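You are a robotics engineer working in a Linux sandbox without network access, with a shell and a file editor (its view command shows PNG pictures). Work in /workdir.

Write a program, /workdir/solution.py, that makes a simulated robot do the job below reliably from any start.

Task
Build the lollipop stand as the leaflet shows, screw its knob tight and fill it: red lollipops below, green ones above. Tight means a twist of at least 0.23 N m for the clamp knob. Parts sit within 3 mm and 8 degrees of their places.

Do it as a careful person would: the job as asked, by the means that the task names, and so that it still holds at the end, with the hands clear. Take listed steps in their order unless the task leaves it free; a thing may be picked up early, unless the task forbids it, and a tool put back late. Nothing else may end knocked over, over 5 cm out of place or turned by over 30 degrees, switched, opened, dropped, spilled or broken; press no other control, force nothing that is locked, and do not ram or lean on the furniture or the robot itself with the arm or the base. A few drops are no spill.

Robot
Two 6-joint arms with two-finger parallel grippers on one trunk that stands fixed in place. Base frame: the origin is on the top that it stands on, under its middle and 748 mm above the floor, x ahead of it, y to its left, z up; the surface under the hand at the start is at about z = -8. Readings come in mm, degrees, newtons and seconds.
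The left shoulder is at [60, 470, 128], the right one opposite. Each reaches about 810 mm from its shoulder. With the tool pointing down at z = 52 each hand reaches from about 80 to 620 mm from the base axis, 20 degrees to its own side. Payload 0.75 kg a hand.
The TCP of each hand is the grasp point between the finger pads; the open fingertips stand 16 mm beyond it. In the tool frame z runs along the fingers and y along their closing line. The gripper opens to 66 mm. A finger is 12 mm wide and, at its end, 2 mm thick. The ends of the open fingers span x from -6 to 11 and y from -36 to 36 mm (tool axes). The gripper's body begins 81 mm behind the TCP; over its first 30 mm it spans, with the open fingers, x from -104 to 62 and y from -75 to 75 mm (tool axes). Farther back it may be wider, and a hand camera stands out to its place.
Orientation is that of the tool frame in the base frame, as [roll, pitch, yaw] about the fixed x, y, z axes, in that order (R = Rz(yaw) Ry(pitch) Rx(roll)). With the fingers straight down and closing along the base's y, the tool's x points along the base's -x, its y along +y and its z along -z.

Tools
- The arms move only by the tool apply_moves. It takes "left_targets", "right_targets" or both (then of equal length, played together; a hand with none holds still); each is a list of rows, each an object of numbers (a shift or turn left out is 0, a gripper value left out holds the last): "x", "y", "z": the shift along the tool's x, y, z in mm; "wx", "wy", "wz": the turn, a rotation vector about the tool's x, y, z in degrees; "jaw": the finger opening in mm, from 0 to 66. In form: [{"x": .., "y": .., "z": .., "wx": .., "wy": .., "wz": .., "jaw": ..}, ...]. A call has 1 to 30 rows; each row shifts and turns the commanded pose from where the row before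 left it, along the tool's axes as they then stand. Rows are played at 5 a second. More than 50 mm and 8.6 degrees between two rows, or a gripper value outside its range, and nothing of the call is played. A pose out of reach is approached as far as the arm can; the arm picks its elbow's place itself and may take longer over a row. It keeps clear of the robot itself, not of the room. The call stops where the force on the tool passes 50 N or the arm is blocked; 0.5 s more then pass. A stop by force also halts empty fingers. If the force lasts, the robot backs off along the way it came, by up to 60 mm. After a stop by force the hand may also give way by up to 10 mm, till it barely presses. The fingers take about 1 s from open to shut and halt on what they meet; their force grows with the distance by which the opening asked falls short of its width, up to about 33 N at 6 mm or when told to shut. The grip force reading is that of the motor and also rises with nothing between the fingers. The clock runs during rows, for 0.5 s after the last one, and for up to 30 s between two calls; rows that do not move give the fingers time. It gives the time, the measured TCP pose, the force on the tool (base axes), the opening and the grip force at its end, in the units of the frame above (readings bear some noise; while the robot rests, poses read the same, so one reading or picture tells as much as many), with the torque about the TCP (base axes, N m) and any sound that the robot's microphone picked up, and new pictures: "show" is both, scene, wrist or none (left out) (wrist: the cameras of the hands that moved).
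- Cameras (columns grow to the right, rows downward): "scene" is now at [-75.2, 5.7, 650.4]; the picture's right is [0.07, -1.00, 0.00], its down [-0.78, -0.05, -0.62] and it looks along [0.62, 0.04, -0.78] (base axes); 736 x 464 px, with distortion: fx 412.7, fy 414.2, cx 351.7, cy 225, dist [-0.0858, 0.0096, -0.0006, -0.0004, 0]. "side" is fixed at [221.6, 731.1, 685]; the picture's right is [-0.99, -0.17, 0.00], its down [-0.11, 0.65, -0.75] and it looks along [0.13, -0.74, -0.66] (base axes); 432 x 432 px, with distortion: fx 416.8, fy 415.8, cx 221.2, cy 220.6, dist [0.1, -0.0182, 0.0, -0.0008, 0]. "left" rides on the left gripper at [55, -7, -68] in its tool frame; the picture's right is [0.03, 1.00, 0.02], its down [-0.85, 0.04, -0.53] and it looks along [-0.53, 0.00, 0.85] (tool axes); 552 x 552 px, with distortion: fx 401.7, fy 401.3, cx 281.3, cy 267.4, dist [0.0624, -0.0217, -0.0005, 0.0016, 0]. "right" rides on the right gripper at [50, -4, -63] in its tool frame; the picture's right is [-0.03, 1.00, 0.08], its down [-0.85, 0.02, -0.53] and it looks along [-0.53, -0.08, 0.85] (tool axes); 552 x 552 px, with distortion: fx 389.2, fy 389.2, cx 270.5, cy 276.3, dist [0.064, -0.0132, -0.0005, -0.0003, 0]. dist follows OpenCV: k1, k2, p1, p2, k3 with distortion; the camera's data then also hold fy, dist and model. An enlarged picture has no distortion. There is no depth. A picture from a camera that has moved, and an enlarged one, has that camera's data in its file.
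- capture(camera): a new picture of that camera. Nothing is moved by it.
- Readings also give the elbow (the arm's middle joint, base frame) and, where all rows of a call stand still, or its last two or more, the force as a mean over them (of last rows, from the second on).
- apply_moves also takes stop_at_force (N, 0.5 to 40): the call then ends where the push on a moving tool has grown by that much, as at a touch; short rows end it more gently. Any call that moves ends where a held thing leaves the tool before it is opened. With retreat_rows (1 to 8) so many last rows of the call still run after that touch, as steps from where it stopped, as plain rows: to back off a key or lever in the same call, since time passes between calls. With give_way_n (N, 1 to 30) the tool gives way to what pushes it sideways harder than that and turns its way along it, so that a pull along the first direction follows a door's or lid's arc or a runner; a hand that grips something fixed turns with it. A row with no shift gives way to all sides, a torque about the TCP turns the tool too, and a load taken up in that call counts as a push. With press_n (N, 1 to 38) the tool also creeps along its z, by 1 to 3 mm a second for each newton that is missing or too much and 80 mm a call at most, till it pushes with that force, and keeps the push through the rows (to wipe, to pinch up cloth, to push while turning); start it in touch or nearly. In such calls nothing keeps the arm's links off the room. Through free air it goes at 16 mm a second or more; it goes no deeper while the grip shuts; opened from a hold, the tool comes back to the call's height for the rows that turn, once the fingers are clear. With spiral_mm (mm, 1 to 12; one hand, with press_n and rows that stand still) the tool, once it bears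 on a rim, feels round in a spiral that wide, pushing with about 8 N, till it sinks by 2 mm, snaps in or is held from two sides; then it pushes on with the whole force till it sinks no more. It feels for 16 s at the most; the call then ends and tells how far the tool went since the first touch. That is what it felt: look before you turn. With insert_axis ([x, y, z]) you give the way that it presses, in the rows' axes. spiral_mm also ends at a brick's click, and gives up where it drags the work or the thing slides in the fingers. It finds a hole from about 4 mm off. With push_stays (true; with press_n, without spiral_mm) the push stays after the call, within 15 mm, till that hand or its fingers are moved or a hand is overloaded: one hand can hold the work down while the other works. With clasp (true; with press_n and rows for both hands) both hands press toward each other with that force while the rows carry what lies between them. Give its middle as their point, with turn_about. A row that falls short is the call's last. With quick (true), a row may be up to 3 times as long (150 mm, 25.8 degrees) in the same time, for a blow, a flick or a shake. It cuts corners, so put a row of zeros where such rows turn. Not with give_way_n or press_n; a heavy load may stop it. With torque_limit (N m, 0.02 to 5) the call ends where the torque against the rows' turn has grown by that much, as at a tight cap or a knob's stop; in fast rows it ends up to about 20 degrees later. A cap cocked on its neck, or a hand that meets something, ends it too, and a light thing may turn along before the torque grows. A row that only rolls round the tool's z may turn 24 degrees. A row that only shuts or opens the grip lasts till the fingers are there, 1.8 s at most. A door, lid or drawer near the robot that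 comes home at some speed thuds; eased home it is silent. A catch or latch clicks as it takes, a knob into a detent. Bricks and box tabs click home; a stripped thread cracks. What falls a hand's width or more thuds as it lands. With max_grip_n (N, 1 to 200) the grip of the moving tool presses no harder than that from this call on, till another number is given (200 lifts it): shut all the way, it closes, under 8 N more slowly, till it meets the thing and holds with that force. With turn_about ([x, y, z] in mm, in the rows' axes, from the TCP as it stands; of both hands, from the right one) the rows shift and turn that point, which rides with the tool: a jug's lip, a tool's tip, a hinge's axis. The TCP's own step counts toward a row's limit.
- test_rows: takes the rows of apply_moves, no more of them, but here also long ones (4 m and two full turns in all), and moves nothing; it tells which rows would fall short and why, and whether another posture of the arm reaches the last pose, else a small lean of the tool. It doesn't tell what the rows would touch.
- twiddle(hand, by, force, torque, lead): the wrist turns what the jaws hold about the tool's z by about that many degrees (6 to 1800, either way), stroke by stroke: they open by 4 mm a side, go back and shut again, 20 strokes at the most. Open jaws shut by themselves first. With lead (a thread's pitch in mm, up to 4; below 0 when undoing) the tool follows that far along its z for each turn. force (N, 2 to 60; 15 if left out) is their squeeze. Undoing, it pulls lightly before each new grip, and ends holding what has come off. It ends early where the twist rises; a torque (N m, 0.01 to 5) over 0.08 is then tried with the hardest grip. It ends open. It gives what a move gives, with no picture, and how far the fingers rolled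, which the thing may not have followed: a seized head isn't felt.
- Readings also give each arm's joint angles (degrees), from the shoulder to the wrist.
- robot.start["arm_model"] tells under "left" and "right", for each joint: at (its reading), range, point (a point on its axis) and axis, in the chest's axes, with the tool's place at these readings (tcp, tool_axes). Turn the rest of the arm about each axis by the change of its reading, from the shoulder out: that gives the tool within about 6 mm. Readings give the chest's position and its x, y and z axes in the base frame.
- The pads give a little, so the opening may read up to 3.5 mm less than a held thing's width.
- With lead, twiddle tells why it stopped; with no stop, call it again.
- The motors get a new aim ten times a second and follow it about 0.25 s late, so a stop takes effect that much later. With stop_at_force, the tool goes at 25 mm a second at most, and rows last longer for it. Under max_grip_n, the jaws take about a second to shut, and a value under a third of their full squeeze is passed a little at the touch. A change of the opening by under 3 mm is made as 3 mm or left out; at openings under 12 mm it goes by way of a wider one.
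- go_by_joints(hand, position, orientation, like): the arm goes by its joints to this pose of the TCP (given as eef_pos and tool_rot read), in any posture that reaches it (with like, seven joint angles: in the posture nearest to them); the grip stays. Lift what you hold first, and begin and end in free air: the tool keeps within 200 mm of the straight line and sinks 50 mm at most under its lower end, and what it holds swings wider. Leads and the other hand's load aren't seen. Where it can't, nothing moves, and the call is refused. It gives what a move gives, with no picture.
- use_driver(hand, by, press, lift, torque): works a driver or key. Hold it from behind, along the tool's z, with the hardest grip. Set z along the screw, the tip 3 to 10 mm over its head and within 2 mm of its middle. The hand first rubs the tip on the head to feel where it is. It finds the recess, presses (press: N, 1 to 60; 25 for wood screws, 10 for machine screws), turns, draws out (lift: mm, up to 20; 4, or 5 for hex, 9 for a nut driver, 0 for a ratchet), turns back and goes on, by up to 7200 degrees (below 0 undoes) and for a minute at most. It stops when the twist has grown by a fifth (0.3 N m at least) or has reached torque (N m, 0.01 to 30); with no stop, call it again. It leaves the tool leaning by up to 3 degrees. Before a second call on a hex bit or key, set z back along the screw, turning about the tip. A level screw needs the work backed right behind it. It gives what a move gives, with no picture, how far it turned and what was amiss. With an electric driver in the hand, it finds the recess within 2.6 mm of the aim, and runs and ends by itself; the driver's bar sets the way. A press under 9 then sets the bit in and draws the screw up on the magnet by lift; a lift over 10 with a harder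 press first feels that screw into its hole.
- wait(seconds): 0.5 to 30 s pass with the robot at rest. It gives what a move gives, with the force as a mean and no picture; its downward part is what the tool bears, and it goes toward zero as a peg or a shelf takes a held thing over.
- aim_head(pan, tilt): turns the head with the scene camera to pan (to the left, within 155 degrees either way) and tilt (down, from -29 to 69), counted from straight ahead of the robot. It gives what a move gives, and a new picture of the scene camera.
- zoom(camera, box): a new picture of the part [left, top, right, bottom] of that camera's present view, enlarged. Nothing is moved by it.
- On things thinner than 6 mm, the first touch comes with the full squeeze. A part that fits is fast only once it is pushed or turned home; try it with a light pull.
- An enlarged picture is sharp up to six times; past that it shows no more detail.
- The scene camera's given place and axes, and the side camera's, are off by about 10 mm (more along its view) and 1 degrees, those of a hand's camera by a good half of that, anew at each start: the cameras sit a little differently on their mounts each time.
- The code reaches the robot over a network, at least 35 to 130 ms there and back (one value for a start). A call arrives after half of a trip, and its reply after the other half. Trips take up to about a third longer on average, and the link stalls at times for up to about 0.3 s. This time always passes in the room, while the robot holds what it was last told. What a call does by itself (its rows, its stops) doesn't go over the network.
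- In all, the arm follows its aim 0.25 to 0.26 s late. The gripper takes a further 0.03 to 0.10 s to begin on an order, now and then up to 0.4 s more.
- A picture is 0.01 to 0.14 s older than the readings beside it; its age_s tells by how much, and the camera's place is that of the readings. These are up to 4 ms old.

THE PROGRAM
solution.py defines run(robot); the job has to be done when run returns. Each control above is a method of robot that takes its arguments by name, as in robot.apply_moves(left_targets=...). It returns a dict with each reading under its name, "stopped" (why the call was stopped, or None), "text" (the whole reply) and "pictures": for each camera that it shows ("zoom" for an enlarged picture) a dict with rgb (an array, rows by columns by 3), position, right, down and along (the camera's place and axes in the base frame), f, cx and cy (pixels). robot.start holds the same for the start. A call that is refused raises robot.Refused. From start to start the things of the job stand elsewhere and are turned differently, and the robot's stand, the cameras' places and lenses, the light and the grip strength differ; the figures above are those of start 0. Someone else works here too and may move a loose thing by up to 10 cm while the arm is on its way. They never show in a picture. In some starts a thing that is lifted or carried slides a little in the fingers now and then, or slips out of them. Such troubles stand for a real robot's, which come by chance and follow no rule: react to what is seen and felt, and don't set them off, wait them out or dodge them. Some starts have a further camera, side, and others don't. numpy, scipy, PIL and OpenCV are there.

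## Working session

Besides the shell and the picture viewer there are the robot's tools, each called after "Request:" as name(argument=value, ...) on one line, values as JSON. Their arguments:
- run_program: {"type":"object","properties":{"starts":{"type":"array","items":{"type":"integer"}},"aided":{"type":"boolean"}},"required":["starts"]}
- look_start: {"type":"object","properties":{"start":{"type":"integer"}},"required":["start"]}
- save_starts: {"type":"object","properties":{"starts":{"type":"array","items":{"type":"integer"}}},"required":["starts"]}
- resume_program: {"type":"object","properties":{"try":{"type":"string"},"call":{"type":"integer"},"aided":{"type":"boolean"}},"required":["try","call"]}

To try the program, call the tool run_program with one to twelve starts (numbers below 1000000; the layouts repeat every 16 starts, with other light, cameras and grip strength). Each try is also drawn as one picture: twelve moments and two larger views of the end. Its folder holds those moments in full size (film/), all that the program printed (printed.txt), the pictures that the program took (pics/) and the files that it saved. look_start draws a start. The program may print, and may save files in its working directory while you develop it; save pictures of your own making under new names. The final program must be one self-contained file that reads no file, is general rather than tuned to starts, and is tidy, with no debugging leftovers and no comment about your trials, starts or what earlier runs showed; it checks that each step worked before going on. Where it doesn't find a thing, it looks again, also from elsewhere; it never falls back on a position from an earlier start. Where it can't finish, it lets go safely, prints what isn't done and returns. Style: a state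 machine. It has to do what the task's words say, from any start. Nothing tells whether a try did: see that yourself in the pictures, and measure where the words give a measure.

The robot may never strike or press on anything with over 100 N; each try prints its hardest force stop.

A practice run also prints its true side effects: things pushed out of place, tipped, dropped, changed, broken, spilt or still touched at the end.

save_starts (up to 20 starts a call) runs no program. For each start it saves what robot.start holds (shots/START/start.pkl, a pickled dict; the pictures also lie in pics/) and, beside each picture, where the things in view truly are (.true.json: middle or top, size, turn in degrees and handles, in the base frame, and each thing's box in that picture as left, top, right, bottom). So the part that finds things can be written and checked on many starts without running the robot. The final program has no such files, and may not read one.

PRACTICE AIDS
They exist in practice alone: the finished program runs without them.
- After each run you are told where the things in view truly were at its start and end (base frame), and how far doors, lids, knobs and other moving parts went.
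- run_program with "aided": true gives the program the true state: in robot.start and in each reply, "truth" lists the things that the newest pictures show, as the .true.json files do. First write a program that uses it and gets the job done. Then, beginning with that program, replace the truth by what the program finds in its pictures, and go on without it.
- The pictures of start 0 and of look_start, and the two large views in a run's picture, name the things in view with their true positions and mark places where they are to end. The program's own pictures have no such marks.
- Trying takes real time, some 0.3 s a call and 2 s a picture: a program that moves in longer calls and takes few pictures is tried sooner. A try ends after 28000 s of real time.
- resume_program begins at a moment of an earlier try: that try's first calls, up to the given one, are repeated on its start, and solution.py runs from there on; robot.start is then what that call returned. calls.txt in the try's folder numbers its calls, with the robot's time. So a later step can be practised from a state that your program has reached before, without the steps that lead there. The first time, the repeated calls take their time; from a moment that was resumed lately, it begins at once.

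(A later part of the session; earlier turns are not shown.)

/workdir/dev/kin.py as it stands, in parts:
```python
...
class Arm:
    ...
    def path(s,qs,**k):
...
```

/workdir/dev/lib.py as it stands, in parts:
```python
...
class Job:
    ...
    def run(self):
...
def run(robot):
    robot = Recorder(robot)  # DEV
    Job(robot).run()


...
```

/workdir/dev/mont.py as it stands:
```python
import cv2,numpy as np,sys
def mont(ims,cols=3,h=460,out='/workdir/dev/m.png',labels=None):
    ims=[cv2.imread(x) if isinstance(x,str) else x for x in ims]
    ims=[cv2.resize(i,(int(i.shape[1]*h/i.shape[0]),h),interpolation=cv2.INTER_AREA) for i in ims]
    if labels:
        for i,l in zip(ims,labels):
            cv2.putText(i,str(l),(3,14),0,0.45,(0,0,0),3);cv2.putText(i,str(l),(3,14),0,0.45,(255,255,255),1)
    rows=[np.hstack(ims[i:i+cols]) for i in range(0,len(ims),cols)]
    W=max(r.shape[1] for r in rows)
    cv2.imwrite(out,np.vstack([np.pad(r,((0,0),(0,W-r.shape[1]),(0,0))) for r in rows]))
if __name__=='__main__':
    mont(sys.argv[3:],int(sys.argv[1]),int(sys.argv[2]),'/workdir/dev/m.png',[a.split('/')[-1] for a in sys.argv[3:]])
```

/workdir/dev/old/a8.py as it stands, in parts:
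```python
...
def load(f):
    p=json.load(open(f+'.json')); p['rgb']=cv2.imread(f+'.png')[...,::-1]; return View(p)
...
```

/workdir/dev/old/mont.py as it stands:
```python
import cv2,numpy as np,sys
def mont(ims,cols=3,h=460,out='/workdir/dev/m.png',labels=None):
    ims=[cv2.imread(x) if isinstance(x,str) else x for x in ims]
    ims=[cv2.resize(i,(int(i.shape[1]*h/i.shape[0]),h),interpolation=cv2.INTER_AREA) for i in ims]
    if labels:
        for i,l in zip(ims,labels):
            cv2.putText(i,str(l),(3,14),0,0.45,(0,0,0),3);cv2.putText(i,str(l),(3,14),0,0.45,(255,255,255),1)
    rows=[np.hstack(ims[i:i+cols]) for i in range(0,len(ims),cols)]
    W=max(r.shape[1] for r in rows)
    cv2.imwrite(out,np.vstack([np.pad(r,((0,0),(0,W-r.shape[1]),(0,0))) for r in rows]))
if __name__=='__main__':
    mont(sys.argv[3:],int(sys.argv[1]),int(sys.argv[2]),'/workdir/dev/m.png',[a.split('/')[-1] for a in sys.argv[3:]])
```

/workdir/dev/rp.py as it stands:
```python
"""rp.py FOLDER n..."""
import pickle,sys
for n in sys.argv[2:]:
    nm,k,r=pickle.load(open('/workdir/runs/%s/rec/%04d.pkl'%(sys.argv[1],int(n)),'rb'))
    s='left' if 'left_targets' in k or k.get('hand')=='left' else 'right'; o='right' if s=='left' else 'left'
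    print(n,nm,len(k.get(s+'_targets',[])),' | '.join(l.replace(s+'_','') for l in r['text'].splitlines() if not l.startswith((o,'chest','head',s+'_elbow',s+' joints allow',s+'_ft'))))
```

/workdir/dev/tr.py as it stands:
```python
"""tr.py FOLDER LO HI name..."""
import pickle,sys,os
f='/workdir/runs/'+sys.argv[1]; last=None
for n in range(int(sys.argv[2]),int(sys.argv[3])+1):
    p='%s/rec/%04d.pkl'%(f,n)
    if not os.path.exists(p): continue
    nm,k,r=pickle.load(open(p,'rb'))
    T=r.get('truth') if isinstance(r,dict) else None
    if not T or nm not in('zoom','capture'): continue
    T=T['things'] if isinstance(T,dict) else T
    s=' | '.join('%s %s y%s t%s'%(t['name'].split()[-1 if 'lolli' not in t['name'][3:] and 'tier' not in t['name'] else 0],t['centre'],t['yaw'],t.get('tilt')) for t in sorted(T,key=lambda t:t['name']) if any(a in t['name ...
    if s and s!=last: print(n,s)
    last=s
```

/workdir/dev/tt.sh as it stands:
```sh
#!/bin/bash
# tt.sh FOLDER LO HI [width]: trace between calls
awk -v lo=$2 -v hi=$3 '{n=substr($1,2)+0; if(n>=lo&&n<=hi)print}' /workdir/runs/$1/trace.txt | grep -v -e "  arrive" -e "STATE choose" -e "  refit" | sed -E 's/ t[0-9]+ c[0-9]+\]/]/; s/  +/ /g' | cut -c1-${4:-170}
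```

View /workdir/dev/m.png

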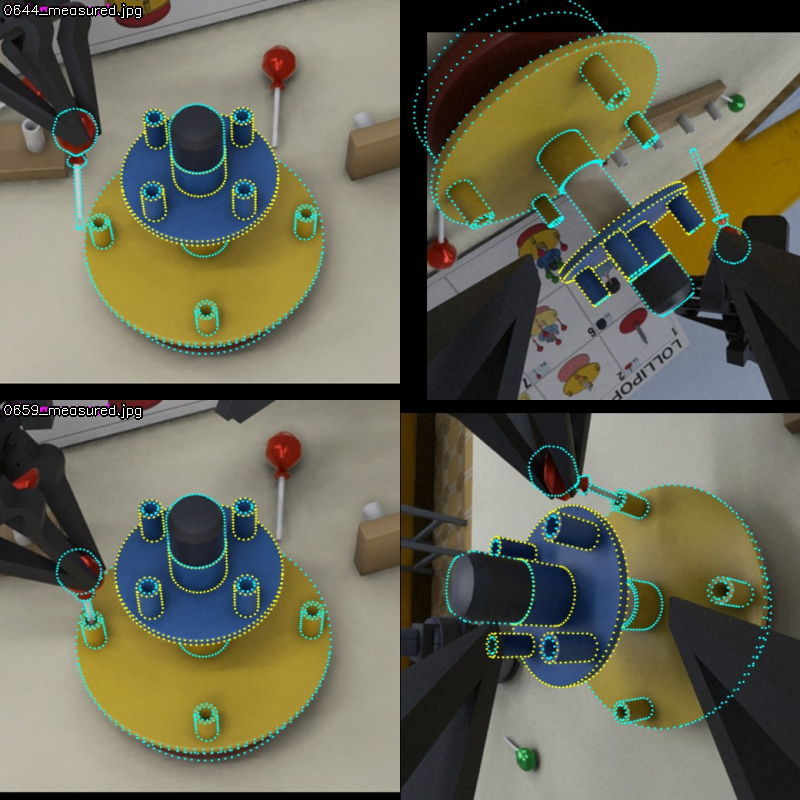

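```bash
cd /workdir/dev; cat gr.py; for s in 0 1 3 5 7 8 9; do echo == $s; python gr.py 018_start$s | cut -c1-220; done
```

```text
"""gr.py FOLDER [LO HI]: opening and force over calls while a lollipop is held"""
import pickle,sys,os,glob
f='/workdir/runs/'+sys.argv[1]
lo,hi=(int(sys.argv[2]),int(sys.argv[3])) if len(sys.argv)>2 else (0,3000)
side=None;out=[]
for n in range(lo,hi):
    p='%s/rec/%04d.pkl'%(f,n)
    if not os.path.exists(p) or os.path.getsize(p)>60000: continue
    nm,k,r=pickle.load(open(p,'rb'))
    if nm!='apply_moves' or not isinstance(r,dict): continue
    s='left' if 'left_targets' in k else 'right'
    row=k[s+'_targets'][-1]
    if k.get('max_grip_n',200)<100 and side is None: side=s; out=['%d:'%n]
    elif side==s and row.get('jaw',0)>0 and 'max_grip_n' not in k: print(*out,'open@%d'%n); side=None
    if side==s: out.append('%.1f/%.0f'%(r[s+'_grip_width'],r[s+'_finger_force']))
if side: print(*out)
== 0
116: 1.8/14 1.8/14 1.8/13 1.8/14 1.8/14 1.8/15 open@122
538: 22.9/10 22.7/10 22.7/10 22.7/10 22.7/10 22.7/10 22.7/10 22.7/10 22.7/10 22.7/9 22.7/9 22.7/10 22.7/10 22.7/9 22.7/9 open@565
588: 22.9/9 22.9/10 22.9/10 22.9/10 22.9/10 22.9/10 22.7/9 22.7/10 22.7/10 22.7/10 22.7/10 22.7/10 22.7/10 22.7/10 22.7/10 22.7/9 open@622
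642: 20.3/9 20.3/10 20.3/10 20.3/10 20.3/10 20.3/10 20.2/10 20.2/10 20.2/10 20.2/9 20.2/10 20.2/10 20.2/9 20.2/10 20.2/10 20.2/10 20.0/10 open@670
696: 22.9/10 22.7/10 22.7/10 22.7/10 22.7/10 22.7/10 22.7/10 22.7/9 22.7/10 22.7/10 open@719
742: 21.8/10 21.8/11 21.8/10 21.8/9 21.8/9 21.8/10 21.8/10 21.8/10 21.8/10 21.8/10 open@760
778: 21.6/10 21.6/10 21.6/10 21.6/10 21.6/9 21.6/10 21.6/10 21.6/10 21.6/10 21.6/10 21.6/10 21.8/10 open@798
821: 22.9/10 22.9/10 22.9/9 22.7/10 22.7/9 22.9/10 open@827
846: 22.3/10 22.5/10 22.5/10 22.3/9 22.3/10 22.3/10 22.3/9 22.3/9 22.3/10 22.3/10 22.3/10 22.3/10 22.3/10 open@874
982: 22.7/9 22.3/10 22.3/10 22.3/9 22.3/10 22.3/10 22.3/10 22.3/10 22.3/10 22.3/10 22.3/10 22.3/9 22.3/10 22.3/11 22.1/10 22.1/10 21.2/9 open@1012
== 1
117: 22.9/10 22.9/10 22.9/10 22.9/10 22.9/10 open@122
472: 22.3/9 22.3/11 22.3/10 22.3/9 22.3/10 22.3/10 22.3/10 22.3/10 22.3/10 22.3/10 22.3/10 open@500
523: 22.3/9 22.0/9 22.0/10 22.0/11 22.0/9 22.0/10 22.0/10 22.0/10 22.0/10 22.0/10 22.0/9 open@552
572: 22.0/10 22.0/10 22.0/10 22.0/10 22.0/10 22.0/10 22.0/10 22.0/10 22.0/10 22.0/10 22.0/10 22.0/10 22.0/10 22.0/9 22.0/10 22.0/10 22.0/10 22.0/10 22.0/10 open@610
632: 22.3/10 22.3/9 22.3/10 22.3/10 22.3/10 22.3/10 22.3/11 22.3/10 22.3/10 22.3/10 22.3/10 22.3/10 22.3/9 22.3/10 22.3/10 open@659
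680: 22.6/9 22.3/10 22.3/10 22.3/10 22.0/10 22.0/9 22.0/9 22.0/10 22.0/10 22.0/10 22.0/10 22.0/10 22.0/9 22.0/10 22.0/10 22.0/10 22.0/10 22.0/10 22.0/9 22.0/10 22.0/10 open@715
752: 22.0/9 22.0/10 22.0/10 22.0/10 22.0/11 22.0/11 22.0/10 22.0/10 open@760
779: 22.9/10 22.9/10 22.9/10 22.9/10 22.9/10 22.9/10 22.9/10 22.9/10 22.9/10 22.9/10 22.9/10 22.9/10 22.9/10 22.9/9 22.9/10 22.9/10 22.9/10 22.9/10 22.9/10 22.9/10 22.9/10 22.9/10 22.9/10 open@820
== 3
120: 24.0/10 24.0/10 24.0/10 24.0/10 24.0/10 24.0/11 24.0/10 open@127
528: 0.0/0 0.0/0 0.0/0 0.0/0 0.0/0 0.0/0 0.0/0 0.0/0 open@605
629: 13.8/5 open@630
653: 23.4/10 23.4/9 23.4/10 23.4/10 23.4/10 23.4/10 23.4/9 23.4/10 23.4/10 23.4/10 23.4/10 23.4/10 23.4/10 23.4/10 23.4/10 23.4/10 23.4/9 23.4/10 22.8/10 open@686
715: 0.0/26 open@716
737: 0.0/20 open@738
762: 0.3/0 open@763
784: 0.0/0 open@785
808: 0.0/3 open@809
830: 0.0/0 open@831
852: 0.0/0 open@853
884: 0.0/2 open@885
== 5
111: 23.9/10 23.9/10 23.9/11 23.9/10 23.9/10 23.9/10 23.9/10 open@118
499: 22.9/10 22.9/10 22.9/10 22.9/11 22.9/11 22.9/10 22.9/10 22.9/11 22.9/10 22.9/10 open@524
561: 23.2/10 23.2/11 22.7/12 22.7/11 22.7/11 22.7/12 22.7/11 22.7/11 22.7/11 22.7/11 open@580
599: 2.3/13 2.3/13 2.3/13 2.3/13 2.3/13 2.3/13 2.3/13 2.3/13 open@607
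626: 21.4/12 21.4/11 21.4/12 21.4/11 21.4/12 21.4/11 21.4/11 21.4/11 21.4/11 21.4/11 21.4/11 21.4/12 21.4/11 open@651
682: 23.8/10 23.8/10 23.8/10 23.8/10 23.8/10 23.8/10 23.8/9 open@689
710: 23.4/9 22.9/11 22.9/10 22.9/10 22.9/11 22.9/11 22.9/11 22.9/10 22.9/10 22.9/10 22.9/10 22.9/10 22.9/10 22.9/11 22.9/10 22.9/10 22.9/10 22.9/10 22.9/10 22.9/10 open@744
768: 22.9/12 22.7/11 22.7/11 22.7/11 22.7/11 22.7/12 22.7/12 22.7/11 22.7/11 22.7/12 22.7/12 22.9/11 open@790
814: 22.9/11 22.9/11 22.3/10 22.3/10 22.3/10 open@819
837: 22.9/10 22.9/10 22.9/10 22.9/10 22.9/10 22.9/11 22.9/10 22.9/10 22.9/10 22.9/10 22.9/10 22.9/10 22.9/11 open@858
882: 22.9/12 22.7/11 22.7/12 22.9/11 22.9/11 22.9/11 22.9/11 22.9/11 22.9/12 22.9/11 22.7/11 22.7/11 open@907
951: 22.9/10 22.9/11 22.9/10 22.9/11 22.9/10 22.9/10 22.9/10 22.9/10 22.9/11 22.9/11 22.9/10 22.9/10 open@971
== 7
113: 24.8/8 19.6/9 16.5/9 14.5/10 13.9/10 13.6/10 open@119
572: 24.7/9 19.4/9 15.0/10 14.3/10 13.4/10 13.4/10 13.4/10 13.4/10 13.4/10 13.4/10 13.4/10 13.3/10 13.3/10 13.3/10 13.1/10 13.1/10 12.2/10 open@619
637: 23.5/9 18.9/8 13.9/10 13.3/10 12.2/10 12.2/10 12.2/10 12.2/10 12.2/10 12.2/10 open@660
689: 21.9/8 17.9/9 13.9/10 13.3/10 12.1/10 12.1/10 12.1/10 12.1/9 12.1/10 12.1/10 12.1/10 12.1/10 12.1/10 12.1/11 12.1/9 12.1/10 12.1/10 open@738
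877: 23.1/7 16.3/8 11.6/9 11.1/14 11.1/14 11.1/14 11.1/14 11.1/14 11.1/14 11.1/14 11.1/14 11.1/14 11.1/14 11.1/14 11.1/14 10.9/14 open@907
== 8
523: 23.4/10 23.3/10 23.3/10 23.3/10 23.3/10 23.3/10 23.3/10 23.3/10 23.3/10 23.3/10 23.3/10 23.3/10 23.2/10 open@553
586: 2.6/14 2.6/13 2.6/14 2.6/13 2.6/13 open@591
610: 24.4/10 24.1/10 24.1/10 24.1/10 24.0/10 24.0/10 open@616
633: 23.4/10 23.3/10 23.3/10 23.3/10 23.3/10 23.3/10 23.3/10 23.3/10 23.3/10 23.3/10 23.3/9 23.3/10 23.3/9 23.3/9 23.3/10 23.3/10 23.3/10 23.3/10 23.3/10 23.3/9 23.3/10 23.3/9 23.3/10 23.3/10 23.3/10 23.3/10 23.3/9 23.3/
828: 24.5/10 24.4/10 24.4/10 24.4/9 24.4/10 24.4/10 24.4/10 24.4/10 24.4/10 24.4/10 24.4/10 24.4/10 24.4/10 24.4/10 24.4/10 24.4/10 24.3/10 open@855
873: 23.4/9 23.3/10 23.3/10 23.3/10 23.3/10 23.3/10 23.3/10 23.3/10 23.3/10 23.3/9 23.3/10 23.3/10 23.3/10 open@906
1200: 24.2/9 24.1/10 24.1/10 23.6/10 23.6/10 23.5/10
== 9
205: 21.2/10 21.2/9 21.2/10 21.2/10 21.2/9 open@210
725: 22.3/10 22.0/10 22.0/10 22.0/10 22.0/10 22.0/10 22.0/10 22.0/10 22.0/10 22.0/10 22.0/10 22.0/10 22.0/10 22.0/10 22.0/10 22.0/10 22.0/10 22.0/10 22.0/10 22.0/10 22.0/10 22.0/10 open@759
778: 22.3/9 22.3/10 22.0/10 22.0/10 22.0/10 22.0/10 22.0/10 22.0/10 22.0/9 22.0/10 22.0/10 22.0/10 22.0/10 22.0/10 22.0/9 22.0/10 22.0/10 22.0/10 22.0/10 22.0/9 22.0/10 22.0/10 22.0/10 22.0/10 22.0/10 22.0/10 22.0/10 22.
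1002: 22.3/10 22.3/9 22.3/10 22.3/10 22.3/10 22.3/10 22.3/10 22.0/10 22.0/10 22.0/9 open@1029
1053: 22.7/10 22.7/10 22.3/10 22.3/10 22.3/10 22.3/10 22.3/10 22.3/10 22.3/10 22.3/9 22.3/10 22.3/10 22.3/10 22.3/9 22.3/10 22.3/10 22.3/9 22.3/10 22.3/9 22.3/10 22.3/10 open@1090
1113: 22.0/10 22.0/10 22.0/10 22.0/10 22.0/9 22.0/10 22.0/10 22.0/10 22.0/10 22.0/9 22.0/10 22.0/10 22.0/9 22.0/10 22.0/10 22.0/10 22.0/10 22.0/10 22.0/10 22.0/10 22.0/10 22.0/9 22.0/9 22.0/10 22.0/10 22.0/10 22.0/10 22.
1203: 22.3/10 22.3/10 22.3/10 22.3/10 22.0/10 22.0/10 22.0/10 22.0/10 22.0/10 22.0/10 22.0/10 22.0/10 22.0/9 22.0/10 22.0/10 22.0/10 22.0/10 22.0/10 22.0/10 22.0/10 22.0/10 22.0/10 22.0/10 22.0/10 22.0/10 22.0/10 22.0/9 
1277: 23.0/9 23.0/10 23.0/10 23.0/10 23.0/10 23.0/10 23.0/10 23.0/9 23.0/9 23.0/10 23.0/10 23.0/9 23.0/9 23.0/10 23.0/10 23.0/10 23.0/10 23.0/9 23.0/10 23.0/9 23.0/10 open@1315
1344: 23.0/10 23.0/9 23.0/10 23.0/10 23.0/10 23.0/10 23.0/10 23.0/10 23.0/10 23.0/10 23.0/10 23.0/10 23.0/10 23.0/10 23.0/10 23.0/10 23.0/10 23.0/10 23.0/10 23.0/10 23.0/10 23.0/10 22.7/9 open@1388
1415: 22.3/9 22.0/10 22.0/10 22.0/10 22.0/10 22.0/10 22.0/10 22.0/10 22.0/10 22.0/10 22.0/10 22.0/9 22.0/10 21.6/10 21.6/10 21.6/10 21.6/10 21.6/10 21.6/10 21.6/10 21.6/10 21.6/10 21.6/10 21.6/9 21.6/9 21.6/10 21.6/10 21
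```

```bash
cd /workdir/dev; python tr.py 018_start7 640 680 red foot | cut -c1-420; tail -5 ../runs/018_start7/printed.txt; sed -n 655,666p ../runs/018_start7/calls.txt | cut -c1-300; python - <<'E'
import pickle
nm,k,r=pickle.load(open('/workdir/runs/018_start7/rec/0661.pkl','rb'))
for row in k['left_targets']: print({a:round(b,2) for a,b in row.items()})
nm,k,r=pickle.load(open('/workdir/runs/018_start7/rec/0659.pkl','rb'))
T=r['truth']; T=T['things'] if isinstance(T,dict) else T
for t in T: print(t)
E
```

```text
641 foot [284.0, 38.0, 74.0] y-133.0 t0 | red [423.0, 203.0, 11.0] y-144.0 t107 | red [280.0, 107.0, 129.0] y-172.0 t3 | red [434.0, -12.0, 3.0] y-86.0 t81 | red [256.0, -355.0, 3.0] y-117.0 t81
647 foot [284.0, 38.0, 74.0] y-133.0 t0 | red [423.0, 203.0, 11.0] y-144.0 t107 | red [288.0, 106.0, 128.0] y-157.0 t15 | red [434.0, -12.0, 3.0] y-86.0 t81 | red [256.0, -355.0, 3.0] y-117.0 t81
650 foot [284.0, 38.0, 74.0] y-133.0 t0 | red [423.0, 203.0, 11.0] y-144.0 t107 | red [288.0, 106.0, 128.0] y-157.0 t14 | red [434.0, -12.0, 3.0] y-86.0 t81 | red [256.0, -355.0, 3.0] y-117.0 t81
653 foot [284.0, 38.0, 74.0] y-133.0 t0 | red [423.0, 203.0, 11.0] y-144.0 t107 | red [289.0, 106.0, 109.0] y-157.0 t15 | red [434.0, -12.0, 3.0] y-86.0 t81 | red [256.0, -355.0, 3.0] y-117.0 t81
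658 foot [284.0, 38.0, 74.0] y-133.0 t0 | red [423.0, 203.0, 11.0] y-144.0 t107 | red [290.0, 106.0, 80.0] y-157.0 t15 | red [434.0, -12.0, 3.0] y-86.0 t81 | red [256.0, -355.0, 3.0] y-117.0 t81
666 red [423.0, 203.0, 11.0] y-144.0 t107 | red [467.0, 100.0, -8.0] y169.0 t70 | red [434.0, -12.0, 3.0] y-86.0 t81 | red [256.0, -355.0, 3.0] y-117.0 t81
677 foot [296.0, -192.0, 74.0] y-94.0 t0 | red [423.0, 203.0, 11.0] y-144.0 t107 | red [467.0, 100.0, -8.0] y169.0 t70 | red [434.0, -12.0, 3.0] y-86.0 t81 | red [256.0, -355.0, 3.0] y-117.0 t81
Setback in inspect: the right hand finds no place to look from
Setback in inspect: the right hand finds no place to look from
Setback in inspect: the right hand finds no place to look from
Setback in inspect: the right hand finds no place to look from
Not done: red, red, red, green, green, green, green
655 1318.0 s apply_moves
656 1319.8 s apply_moves
657 1321.8 s apply_moves
658 1321.9 s zoom
659 1322.0 s zoom
660 1324.2 s apply_moves
661 1325.9 s apply_moves
662 1327.7 s apply_moves
663 1333.1 s apply_moves
664 1333.9 s go_by_joints
665 1338.7 s apply_moves
666 1338.8 s capture
{'x': 7.95, 'y': -2.05, 'z': -12.73, 'wx': 1.08, 'wy': 0.96, 'wz': 0.98}
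{'x': -0.3, 'y': -0.44, 'z': -4.96, 'wx': 0.02, 'wy': -0.03, 'wz': -0.04}
{'x': -0.42, 'y': -0.67, 'z': -7.44, 'wx': 0.03, 'wy': -0.04, 'wz': -0.06}
{'x': -0.43, 'y': -0.67, 'z': -7.44, 'wx': 0.03, 'wy': -0.04, 'wz': -0.07}
{'x': -0.27, 'y': -0.46, 'z': -4.96, 'wx': 0.02, 'wy': -0.03, 'wz': -0.04}
{'x': -0.16, 'y': -0.21, 'z': -2.48, 'wx': 0.01, 'wy': -0.02, 'wz': -0.02}
{'x': 0}
{'name': 'large tier', 'centre': [284.0, 38.0, 50.0], 'size': [161.0, 161.0, 29.0], 'yaw': 49.0, 'tilt': 0, 'foot_top_z': [36.0, 65.0]}
{'name': 'small tier', 'centre': [284.0, 39.0, 123.0], 'size': [97.0, 97.0, 29.0], 'yaw': 47.0, 'tilt': 0, 'foot_top_z': [108.0, 137.0]}
{'name': 'spacer sleeve', 'centre': [284.0, 39.0, 87.0], 'size': [29.0, 27.0, 43.0], 'yaw': 11.0, 'tilt': 0, 'foot_top_z': [65.0, 108.0]}
{'name': 'red lollipop', 'centre': [423.0, 203.0, 11.0], 'size': [27.0, 25.0, 88.0], 'yaw': -144.0, 'tilt': 107, 'foot_top_z': [-15.0, 36.0]}
{'name': 'green lollipop', 'centre': [58.0, -126.0, -7.0], 'size': [27.0, 25.0, 88.0], 'yaw': 66.0, 'tilt': 70, 'foot_top_z': [-39.0, 25.0]}
{'name': 'green lollipop', 'centre': [393.0, 437.0, 3.0], 'size': [27.0, 25.0, 88.0], 'yaw': -14.0, 'tilt': 81, 'foot_top_z': [-21.0, 28.0]}
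{'name': 'red lollipop', 'centre': [290.0, 106.0, 80.0], 'size': [27.0, 25.0, 88.0], 'yaw': -157.0, 'tilt': 15, 'foot_top_z': [33.0, 128.0]}
{'name': 'green lollipop', 'centre': [117.0, -19.0, 3.0], 'size': [27.0, 25.0, 88.0], 'yaw': 95.0, 'tilt': 81, 'foot_top_z': [-20.0, 27.0]}
{'name': 'red lollipop', 'centre': [434.0, -12.0, 3.0], 'size': [27.0, 25.0, 88.0], 'yaw': -86.0, 'tilt': 81, 'foot_top_z': [-21.0, 28.0]}
{'name': 'green lollipop', 'centre': [392.0, -241.0, 3.0], 'size': [27.0, 25.0, 88.0], 'yaw': 169.0, 'tilt': 81, 'foot_top_z': [-21.0, 28.0]}
{'name': 'red lollipop', 'centre': [256.0, -355.0, 3.0], 'size': [27.0, 25.0, 88.0], 'yaw': -117.0, 'tilt': 81, 'foot_top_z': [-21.0, 28.0]}
{'name': 'clamp knob', 'centre': [284.0, 38.0, 151.0], 'size': [33.0, 33.0, 29.0], 'yaw': 90.0, 'tilt': 0, 'foot_top_z': [137.0, 166.0]}
{'name': 'lollipop stand foot', 'centre': [284.0, 38.0, 74.0], 'size': [132.0, 132.0, 159.0], 'yaw': -133.0, 'tilt': 0, 'foot_top_z': [-5.0, 154.0]}
{'name': 'lollipop holder', 'centre': [374.0, 254.0, 14.0], 'size': [217.0, 45.0, 38.0], 'yaw': -85.0, 'tilt': 0, 'foot_top_z': [-5.0, 33.0]}
{'name': 'lollipop holder', 'centre': [415.0, -163.0, 18.0], 'size': [217.0, 45.0, 38.0], 'yaw': -70.0, 'tilt': 90, 'foot_top_z': [-5.0, 40.0]}
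{'name': 'leaflet', 'centre': [625.0, 26.0, 133.0], 'size': [439.0, 201.0, 277.0], 'yaw': -70.0, 'tilt': 0, 'foot_top_z': [-5.0, 272.0]}
```

```bash
cd /workdir/dev; python rp.py 018_start7 655 656 657 660 661 662| cut -c1-500; python - <<'E'
import pickle
for n in (657,660):
    nm,k,r=pickle.load(open('/workdir/runs/018_start7/rec/%04d.pkl'%n,'rb'))
    print(n,{a:b for a,b in k.items() if 'targets' not in a})
    for row in k['left_targets']: print({a:round(b,2) for a,b in row.items()})
E
```

```text
655 apply_moves 8 t: 1318.0 | eef_pos: [277.2, 106.2, 121.2] | tool_rot: [164.3, -36.0, -86.6] | force: [0.7, -0.1, 4.0] | grip_width: 12.2 | finger_force: 9.5 | joint angles: [43.1, 7.4, 0.0, 110.7, 45.3, 55.6, 106.8]
656 apply_moves 6 t: 1319.8 | eef_pos: [276.1, 107.6, 113.6] | tool_rot: [164.3, -36.1, -86.8] | force: [1.9, -0.6, 3.6] | grip_width: 12.2 | finger_force: 10.2 | joint angles: [43.0, 7.8, 0.0, 111.8, 46.1, 54.7, 105.2]
657 apply_moves 7 t: 1321.8 | eef_pos: [277.3, 107.1, 105.5] | tool_rot: [164.1, -35.8, -86.6] | force: [1.7, -1.7, 4.7] | grip_width: 12.2 | finger_force: 9.9 | joint angles: [43.0, 8.9, 0.0, 112.0, 46.5, 53.9, 104.6]
660 apply_moves 1 t: 1324.2 | eef_pos: [277.4, 107.1, 103.8] | tool_rot: [164.1, -35.8, -86.8] | force: [1.4, 0.5, 2.1] | mean force: [1.0, -1.05, 3.61] | grip_width: 44.2 | finger_force: 0.0 | joint angles: [43.0, 9.1, 0.0, 112.0, 46.7, 53.9, 104.0]
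661 apply_moves 7 t: 1325.9 | eef_pos: [283.0, 115.3, 118.3] | tool_rot: [164.9, -36.4, -87.1] | force: [1.3, -1.4, 3.9] | grip_width: 44.2 | finger_force: 0.1 | joint angles: [41.4, 7.1, 0.0, 111.7, 45.8, 55.8, 104.3] | heard: thud, thud | stops so far: 1, the hardest at 122 N | stopped in row 5 (left hand): the force on the tool passed its limit at 122 N (the readings are from after the stop); the commanded pose is now the measured one
662 apply_moves 6 t: 1327.7 | eef_pos: [286.9, 128.5, 125.4] | tool_rot: [163.8, -35.4, -86.2] | force: [-0.4, -0.6, -6.3] | grip_width: 44.2 | finger_force: 0.1 | joint angles: [39.5, 6.0, 0.0, 111.5, 44.3, 58.7, 105.4] | stops so far: 1, the hardest at 122 N
657 {}
{'x': -0.1, 'y': 1.56, 'z': -0.38, 'wx': 0.08, 'wy': 0.25, 'wz': 0.32}
{'x': -0.68, 'y': -0.07, 'z': 1.55, 'wx': -0.08, 'wy': -0.08, 'wz': 0.02}
{'x': -1.29, 'y': -0.65, 'z': 1.97, 'wx': -0.06, 'wy': -0.09, 'wz': -0.04}
{'x': -1.27, 'y': -0.66, 'z': 1.97, 'wx': -0.06, 'wy': -0.09, 'wz': -0.04}
{'x': -0.85, 'y': -0.44, 'z': 1.31, 'wx': -0.04, 'wy': -0.06, 'wz': -0.03}
{'x': -0.61, 'y': -0.59, 'z': 0.42, 'wx': 0.02, 'wy': -0.02, 'wz': -0.07}
{'x': 0}
660 {}
{'jaw': 43.69}
```

```bash
cd /workdir/dev; grep -n "seated" ../runs/018_start9/trace.txt | cut -c1-120;  ./tt.sh 018_start9 765 900 150
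```

```text
86:[185 t316 c20] seated [ 0.5  -0.76 -0.81] [-0.02  0.    1.  ]
290:[435 t555 c45] seated [-0.28  0.14  0.2 ] [-0.   -0.01  1.  ]
342:[502 t670 c50] seated [-0.3   0.07  0.94] [-0. -0.  1.]
395:[564 t781 c56] seated [-0.57  0.65  6.42] [ 0. -0.  1.]
508:[758 t1230 c65] seated [ 0.17 -0.22  0.89] [-0.    0.01  1.  ]
559:[826 t1351 c72] seated [ 0.98 -1.59 18.18] [ 0.01 -0.    1.  ]
593:[876 t1443 c77] seated [ 1.8  -1.43 18.1 ] [-0.01 -0.01  1.  ]
627:[924 t1531 c82] seated [ 1.37 -1.05 17.73] [ 0. -0.  1.]
661:[973 t1620 c87] seated [ 2.68 -2.04 20.94] [-0.01 -0.01  1.  ]
697:[1028 t1745 c95] seated [-0.35  0.53  1.07] [ 0.01 -0.    1.  ]
740:[1089 t1865 c103] seated [ 0.58 -0.56  0.28] [-0.    0.01  1.  ]
792:[1163 t2009 c112] seated [ 0.64 -0.74  1.21] [0.01 0.   1.  ]
858:[1250 t2160 c121] seated [-0.04  1.28  2.35] [-0.02  0.01  1.  ]
905:[1314 t2282 c129] seated [ 0.8  -0.52 -0.22] [0.01 0.   1.  ]
960:[1387 t2418 c137] seated [-0.35 -0.02 -1.23] [ 0.03 -0.04  1.  ]
1012:[1460 t2558 c145] seated [-0.12  0.83  1.63] [-0.   -0.04  1.  ]
[766] stand [-0.02 0.07 0. ] 0.04 0.60
[766] STATE inspect
[768] view left 1 0.97
[770] inspect red [309.27 325.91 9.64] [-0.3 0.04 0.12] [0.35 0.92 0.15] 2.29 56.58 0.66
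[770] plan red takes 1 direct 0.00 tried 0 ('left', (0.0), array([309., 326., 10.]), array([-0.22, -0.58, -0.79])) ('left', 0.0, array([358., 72., 108
[770] STATE pick
[773] pre-grasp [ 0.12 -0.23 0. ] 0.67
[778] grip 22.30 23.58 8.80
[779] STATE aim
[783] view right 0 0.84
[785] view right 1 0.74
[788] stand [-0.01 0. 0. ] -0.05 0.59
[788] measured [-1.03 -0.04 0.31] [-0. 0.01 1. ] 3 0.72
[788] STATE insert
[798] stand [-0.02 0.02 0. ] -0.14 0.60
[798] glance [-0.06 0.18 -0.19] [ 0.06 0.03 -0. ] 0.64 off [ 2.9 -2.21 29.42]
[808] stand [-0.02 0.02 0. ] 0.03 0.60
[808] glance [ 0.09 0.27 -0.03] [ 0.12 -0.06 0. ] 0.68 off [ 3.17 -3. 30.76]
[818] stand [-0.03 0.01 0. ] -0.02 0.59
[818] glance [ 0.15 -0.21 0.31] [-0.05 -0.05 -0. ] 0.65 off [ 2.35 -2.78 27.37]
[819] down 13.22 [ 1.73 -2.84 6.61] [-0.98 -0.54 0.08] [2.8, -1.3, 6.7] 22.00
[820] stirred 1.50 [ 1.7 -2.19 6.9 ]
[821] stirred 2.50 [ 1.75 -1.51 4.04]
[823] view right 1 0.82
[826] stand [0. 0.02 0. ] 0.08 0.58
[826] measured [ 0.01 -0.01 0.95] [ 0.01 -0. 1. ] 3 0.70
[826] seated [ 0.98 -1.59 18.18] [ 0.01 -0. 1. ]
[827] STATE replan
[828] STATE aim
[831] view right 0 0.86
[833] view right 1 0.79
[837] stand [-0.01 0.01 0. ] 0.06 0.56
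[837] measured [0.54 0.16 0.58] [ 0.01 -0. 1. ] 3 0.72
[837] STATE insert
[847] stand [-0. -0. 0.] -0.07 0.60
[847] glance [-0.13 -0.17 -0.21] [-0.06 0.06 -0. ] 0.66 off [ 2.81 -2.38 28.46]
[857] stand [0.01 0. 0. ] 0.03 0.59
[857] glance [-0.09 -0.02 -0.27] [-0.02 0.04 -0. ] 0.64 off [ 2.15 -1.29 29.7 ]
[867] stand [0.01 0. 0. ] 0.04 0.59
[867] glance [-0.09 -0.01 -0.25] [-0. 0.04 -0. ] 0.64 off [ 2.48 -0.83 27.13]
[868] down 13.22 [ 0.66 -3.15 6.41] [-0.99 -0.31 0.11] [4.0, -2.2, 7.8] 21.20
[869] stirred 1.50 [ 0.69 -2.5 5.01]
[870] stirred 2.50 [ 1.04 -2.5 3.67]
[872] view right 1 0.81
[876] stand [ 0.02 -0.02 0. ] 0.03 0.59
[876] measured [-0.16 0.65 1.25] [-0.01 -0.01 1. ] 3 0.72
[876] seated [ 1.8 -1.43 18.1 ] [-0.01 -0.01 1. ]
[877] STATE replan
[878] STATE aim
[881] view right 0 0.84
[883] view right 1 0.75
[886] stand [-0.01 0. 0. ] -0.04 0.58
[886] measured [-0.22 -0.67 1.12] [0. 0. 1.] 3 0.71
[886] STATE insert
[896] stand [ 0. -0. 0.] 0.13 0.63
[896] glance [-0.04 0.18 -0.33] [ 0.1 -0.02 -0. ] 0.60 off [ 1.85 -0.71 25.3 ]
```

```bash
cd /workdir/dev; grep "arrive" ../runs/018_start9/trace.txt | awk '{n=substr($1,2)+0; if(n>=788&&n<=820)print}' | cut -c1-120; python rp.py 018_start9 789 790 791 792 793 | cut -c1-600; cat > oor.py <<'E'
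"""oor.py RUN: count 'out of reach' replies"""
import pickle,sys,glob,os
for f in sorted(glob.glob('/workdir/runs/%s*'%sys.argv[1])):
    out=[]
    for p in sorted(glob.glob(f+'/rec/[0-9]*.pkl')):
        if os.path.getsize(p)>60000: continue
        nm,k,r=pickle.load(open(p,'rb'))
        if isinstance(r,dict):
            for key in r:
                if 'reach' in key: out.append((int(p[-8:-4]),str(r[key])[:110]))
    print(os.path.basename(f),len(out),[o[0] for o in out][:30]); 
    for o in out[:2]: print('    ',o)
E
python oor.py 018
```

```text
[790 t1295 c68]   arrive [ 2.51 -1.33  0.95] [-0.05 -0.32 -0.04]
[792 t1298 c68]   arrive [ 2.02 -1.47  1.19] [-0.35 -0.46  0.  ]
[794 t1301 c68]   arrive [ 2.65 -2.17  4.24] [-0.56 -0.61 -0.03]
[796 t1305 c68]   arrive [ 1.89 -1.52  3.83] [-0.77 -0.92 -0.03]
[800 t1309 c69]   arrive [ 2.53 -1.36  3.  ] [-0.24 -0.64  0.15]
[802 t1312 c69]   arrive [ 2.58 -1.21  4.22] [-0.26 -0.62 -0.11]
[804 t1316 c69]   arrive [ 3.44 -2.93  4.37] [-0.98 -1.11  0.06]
[806 t1319 c69]   arrive [ 2.09 -2.62  5.  ] [-0.58 -0.67 -0.19]
[810 t1324 c70]   arrive [ 2.88 -2.09  3.25] [-0.41 -0.74  0.23]
[812 t1327 c70]   arrive [ 2.12 -1.98  4.41] [-0.79 -0.93  0.14]
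[814 t1330 c70]   arrive [ 2.56 -1.23  5.26] [-0.46 -0.79 -0.31]
[816 t1334 c70]   arrive [ 1.55 -1.85  1.25] [-0.5  -0.44  0.23]
789 apply_moves 5 t: 1292.3 | eef_pos: [369.3, 72.8, 155.0] | tool_rot: [179.3, 43.5, 31.2] | force: [13.0, -9.6, 1.2] | grip_width: 22.0 | finger_force: 9.6 | joint angles: [37.3, 39.2, 0.0, 55.2, 41.0, 100.6, -108.9]
790 apply_moves 9 t: 1294.7 | eef_pos: [366.5, 72.8, 142.9] | tool_rot: [179.6, 43.6, 31.3] | force: [10.9, -7.8, -0.1] | grip_width: 22.0 | finger_force: 9.9 | joint angles: [37.5, 39.1, 0.0, 57.7, 40.7, 98.9, -110.3]
791 apply_moves 4 t: 1296.1 | eef_pos: [365.0, 73.5, 149.4] | tool_rot: [179.4, 43.8, 31.1] | force: [7.6, -5.2, -2.4] | grip_width: 22.0 | finger_force: 9.7 | joint angles: [37.4, 38.5, 0.0, 57.6, 41.0, 99.5, -110.0]
792 apply_moves 6 t: 1297.9 | eef_pos: [366.1, 72.8, 143.2] | tool_rot: [179.1, 43.6, 31.1] | force: [2.9, -1.8, 2.5] | grip_width: 22.0 | finger_force: 9.9 | joint angles: [37.5, 38.8, 0.0, 58.2, 40.8, 98.5, -110.6]
793 apply_moves 4 t: 1299.3 | eef_pos: [367.2, 72.6, 153.6] | tool_rot: [178.7, 43.4, 30.4] | force: [6.6, -4.1, -2.6] | grip_width: 22.0 | finger_force: 9.3 | joint angles: [37.4, 38.8, 0.0, 56.2, 40.8, 100.0, -109.7]
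018_start0 0 []
018_start1 0 []
018_start11 26 [485, 487, 488, 489, 490, 491, 492, 495, 496, 499, 505, 509, 512, 514, 517, 523, 529, 531, 534, 536, 559, 564, 568, 573, 577, 584]
     (485, "row 5 (row 5: the arm would meet the robot's body; short by 4.0 mm and 0.0 degrees)")
     (487, "row 1 (row 1: the arm would meet the robot's body; short by 23.0 mm and 0.0 degrees)")
018_start2 18 [597, 598, 601, 603, 607, 610, 624, 629, 630, 631, 634, 640, 642, 643, 644, 646, 647, 649]
     (597, "row 28 (row 28: the arm would meet the robot's body; short by 5.0 mm and 6.0 degrees)")
     (598, "row 1 (row 1: the arm would meet the robot's body; short by 5.0 mm and 6.0 degrees)")
018_start3 4 [520, 521, 754, 755]
     (520, "row 7 (row 7: the arm would meet the robot's body; short by 3.0 mm and 0.0 degrees)")
     (521, "row 4 (row 4: the arm would meet the robot's body; short by 3.0 mm and 0.0 degrees)")
018_start5 0 []
018_start6 8 [123, 143, 144, 146, 147, 153, 154, 156]
     (123, "row 27 (row 27: the arm would meet the robot's body; short by 3.0 mm and 3.0 degrees)")
     (143, "row 15 (row 15: the arm would meet the robot's body; short by 5.0 mm and 4.0 degrees)")
018_start7 0 []
018_start8 0 []
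018_start9 0 []
```

```bash
cd /workdir/dev; python tr.py 018_start9 0 1468 leaflet | cut -c1-200; grep leaflet ../runs/018_start*/trace.txt | cut -c1-150; cat > pic.py <<'E'
"""pic.py FOLDER n...: save pictures of these calls as /tmp/pN.png and montage"""
import pickle,sys,cv2,os,subprocess
fs=[]
for n in sys.argv[2:]:
    nm,k,r=pickle.load(open('/workdir/runs/%s/rec/%04d.pkl'%(sys.argv[1],int(n)),'rb'))
    for c,p in r['pictures'].items():
        f='/tmp/p%s_%s.png'%(n,k.get('camera',c)); cv2.imwrite(f,cv2.imdecode(p['rgb'],1)[...,::-1]); fs.append(f)
subprocess.run(['python','/workdir/dev/mont.py',str(min(len(fs),int(os.environ.get('C',3)))),os.environ.get('H','420')]+fs)
E
grep -n -E "^(78[0-8]|79[7-8]) " ../runs/018_start9/calls.txt; python pic.py 018_start9 797 798 788
```

```text
22 leaflet [667.0, -77.0, 133.0] y-90.0 t0
32 leaflet [667.0, -77.0, 133.0] y-90.0 t0
40 leaflet [667.0, -77.0, 133.0] y-90.0 t0
50 leaflet [667.0, -77.0, 133.0] y-90.0 t0
63 leaflet [667.0, -77.0, 133.0] y-90.0 t0
107 leaflet [667.0, -77.0, 133.0] y-90.0 t0
121 leaflet [667.0, -77.0, 133.0] y-90.0 t0
199 leaflet [667.0, -77.0, 133.0] y-90.0 t0
218 leaflet [667.0, -77.0, 133.0] y-90.0 t0
230 leaflet [667.0, -77.0, 133.0] y-90.0 t0
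262 leaflet [667.0, -77.0, 133.0] y-90.0 t0
302 leaflet [667.0, -77.0, 133.0] y-90.0 t0
333 leaflet [667.0, -77.0, 133.0] y-90.0 t0
361 leaflet [667.0, -77.0, 133.0] y-90.0 t0
396 leaflet [667.0, -77.0, 133.0] y-90.0 t0
452 leaflet [667.0, -77.0, 133.0] y-90.0 t0
513 leaflet [667.0, -77.0, 133.0] y-90.0 t0
523 leaflet [667.0, -77.0, 133.0] y-90.0 t0
575 leaflet [667.0, -77.0, 133.0] y-90.0 t0
728 leaflet [667.0, -77.0, 133.0] y-90.0 t0
782 leaflet [667.0, -77.0, 133.0] y-90.0 t0
992 leaflet [667.0, -77.0, 133.0] y-90.0 t0
1059 leaflet [667.0, -77.0, 133.0] y-90.0 t0
1118 leaflet [667.0, -77.0, 133.0] y-90.0 t0
1191 leaflet [667.0, -77.0, 133.0] y-90.0 t0
1265 leaflet [667.0, -77.0, 133.0] y-90.0 t0
1330 leaflet [667.0, -77.0, 133.0] y-90.0 t0
1420 leaflet [667.0, -77.0, 133.0] y-90.0 t0
../runs/018_start0/trace.txt:[82 t125 c10] leaflet [558.25 160.9   -7.85] 0.95 0.28
../runs/018_start1/trace.txt:[81 t118 c19] leaflet [565.03  48.    -6.9 ] 1.02 0.20
../runs/018_start11/trace.txt:[79 t112 c10] leaflet [590.36  32.09  -7.08] 0.93 0.21
../runs/018_start2/trace.txt:[76 t112 c10] leaflet [ 519.74 -128.7    -1.75] 0.98 0.29
../runs/018_start3/trace.txt:[82 t133 c10] leaflet [512.72  48.01  -6.28] 0.94 0.20
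../runs/018_start5/trace.txt:[77 t110 c10] leaflet [554.48 109.29  -3.81] 1.06 0.33
../runs/018_start6/trace.txt:[80 t126 c10] leaflet [589.54 -62.92  -4.98] 1.03 0.21
../runs/018_start7/trace.txt:[76 t122 c10] leaflet [669.28 235.78  -4.81] 0.90 0.24
../runs/018_start8/trace.txt:[80 t123 c11] leaflet [588.33 -60.55  -6.22] 1.02 0.28
../runs/018_start9/trace.txt:[85 t138 c11] leaflet [574.44 -75.74  -2.34] 0.98 0.26
780:780 1276.2 s apply_moves
781:781 1278.2 s apply_moves
782:782 1278.3 s zoom
783:783 1278.4 s zoom
784:784 1282.3 s apply_moves
785:785 1282.4 s zoom
786:786 1287.1 s apply_moves
787:787 1289.3 s apply_moves
788:788 1289.4 s zoom
797:797 1304.7 s zoom
798:798 1304.8 s zoom
```

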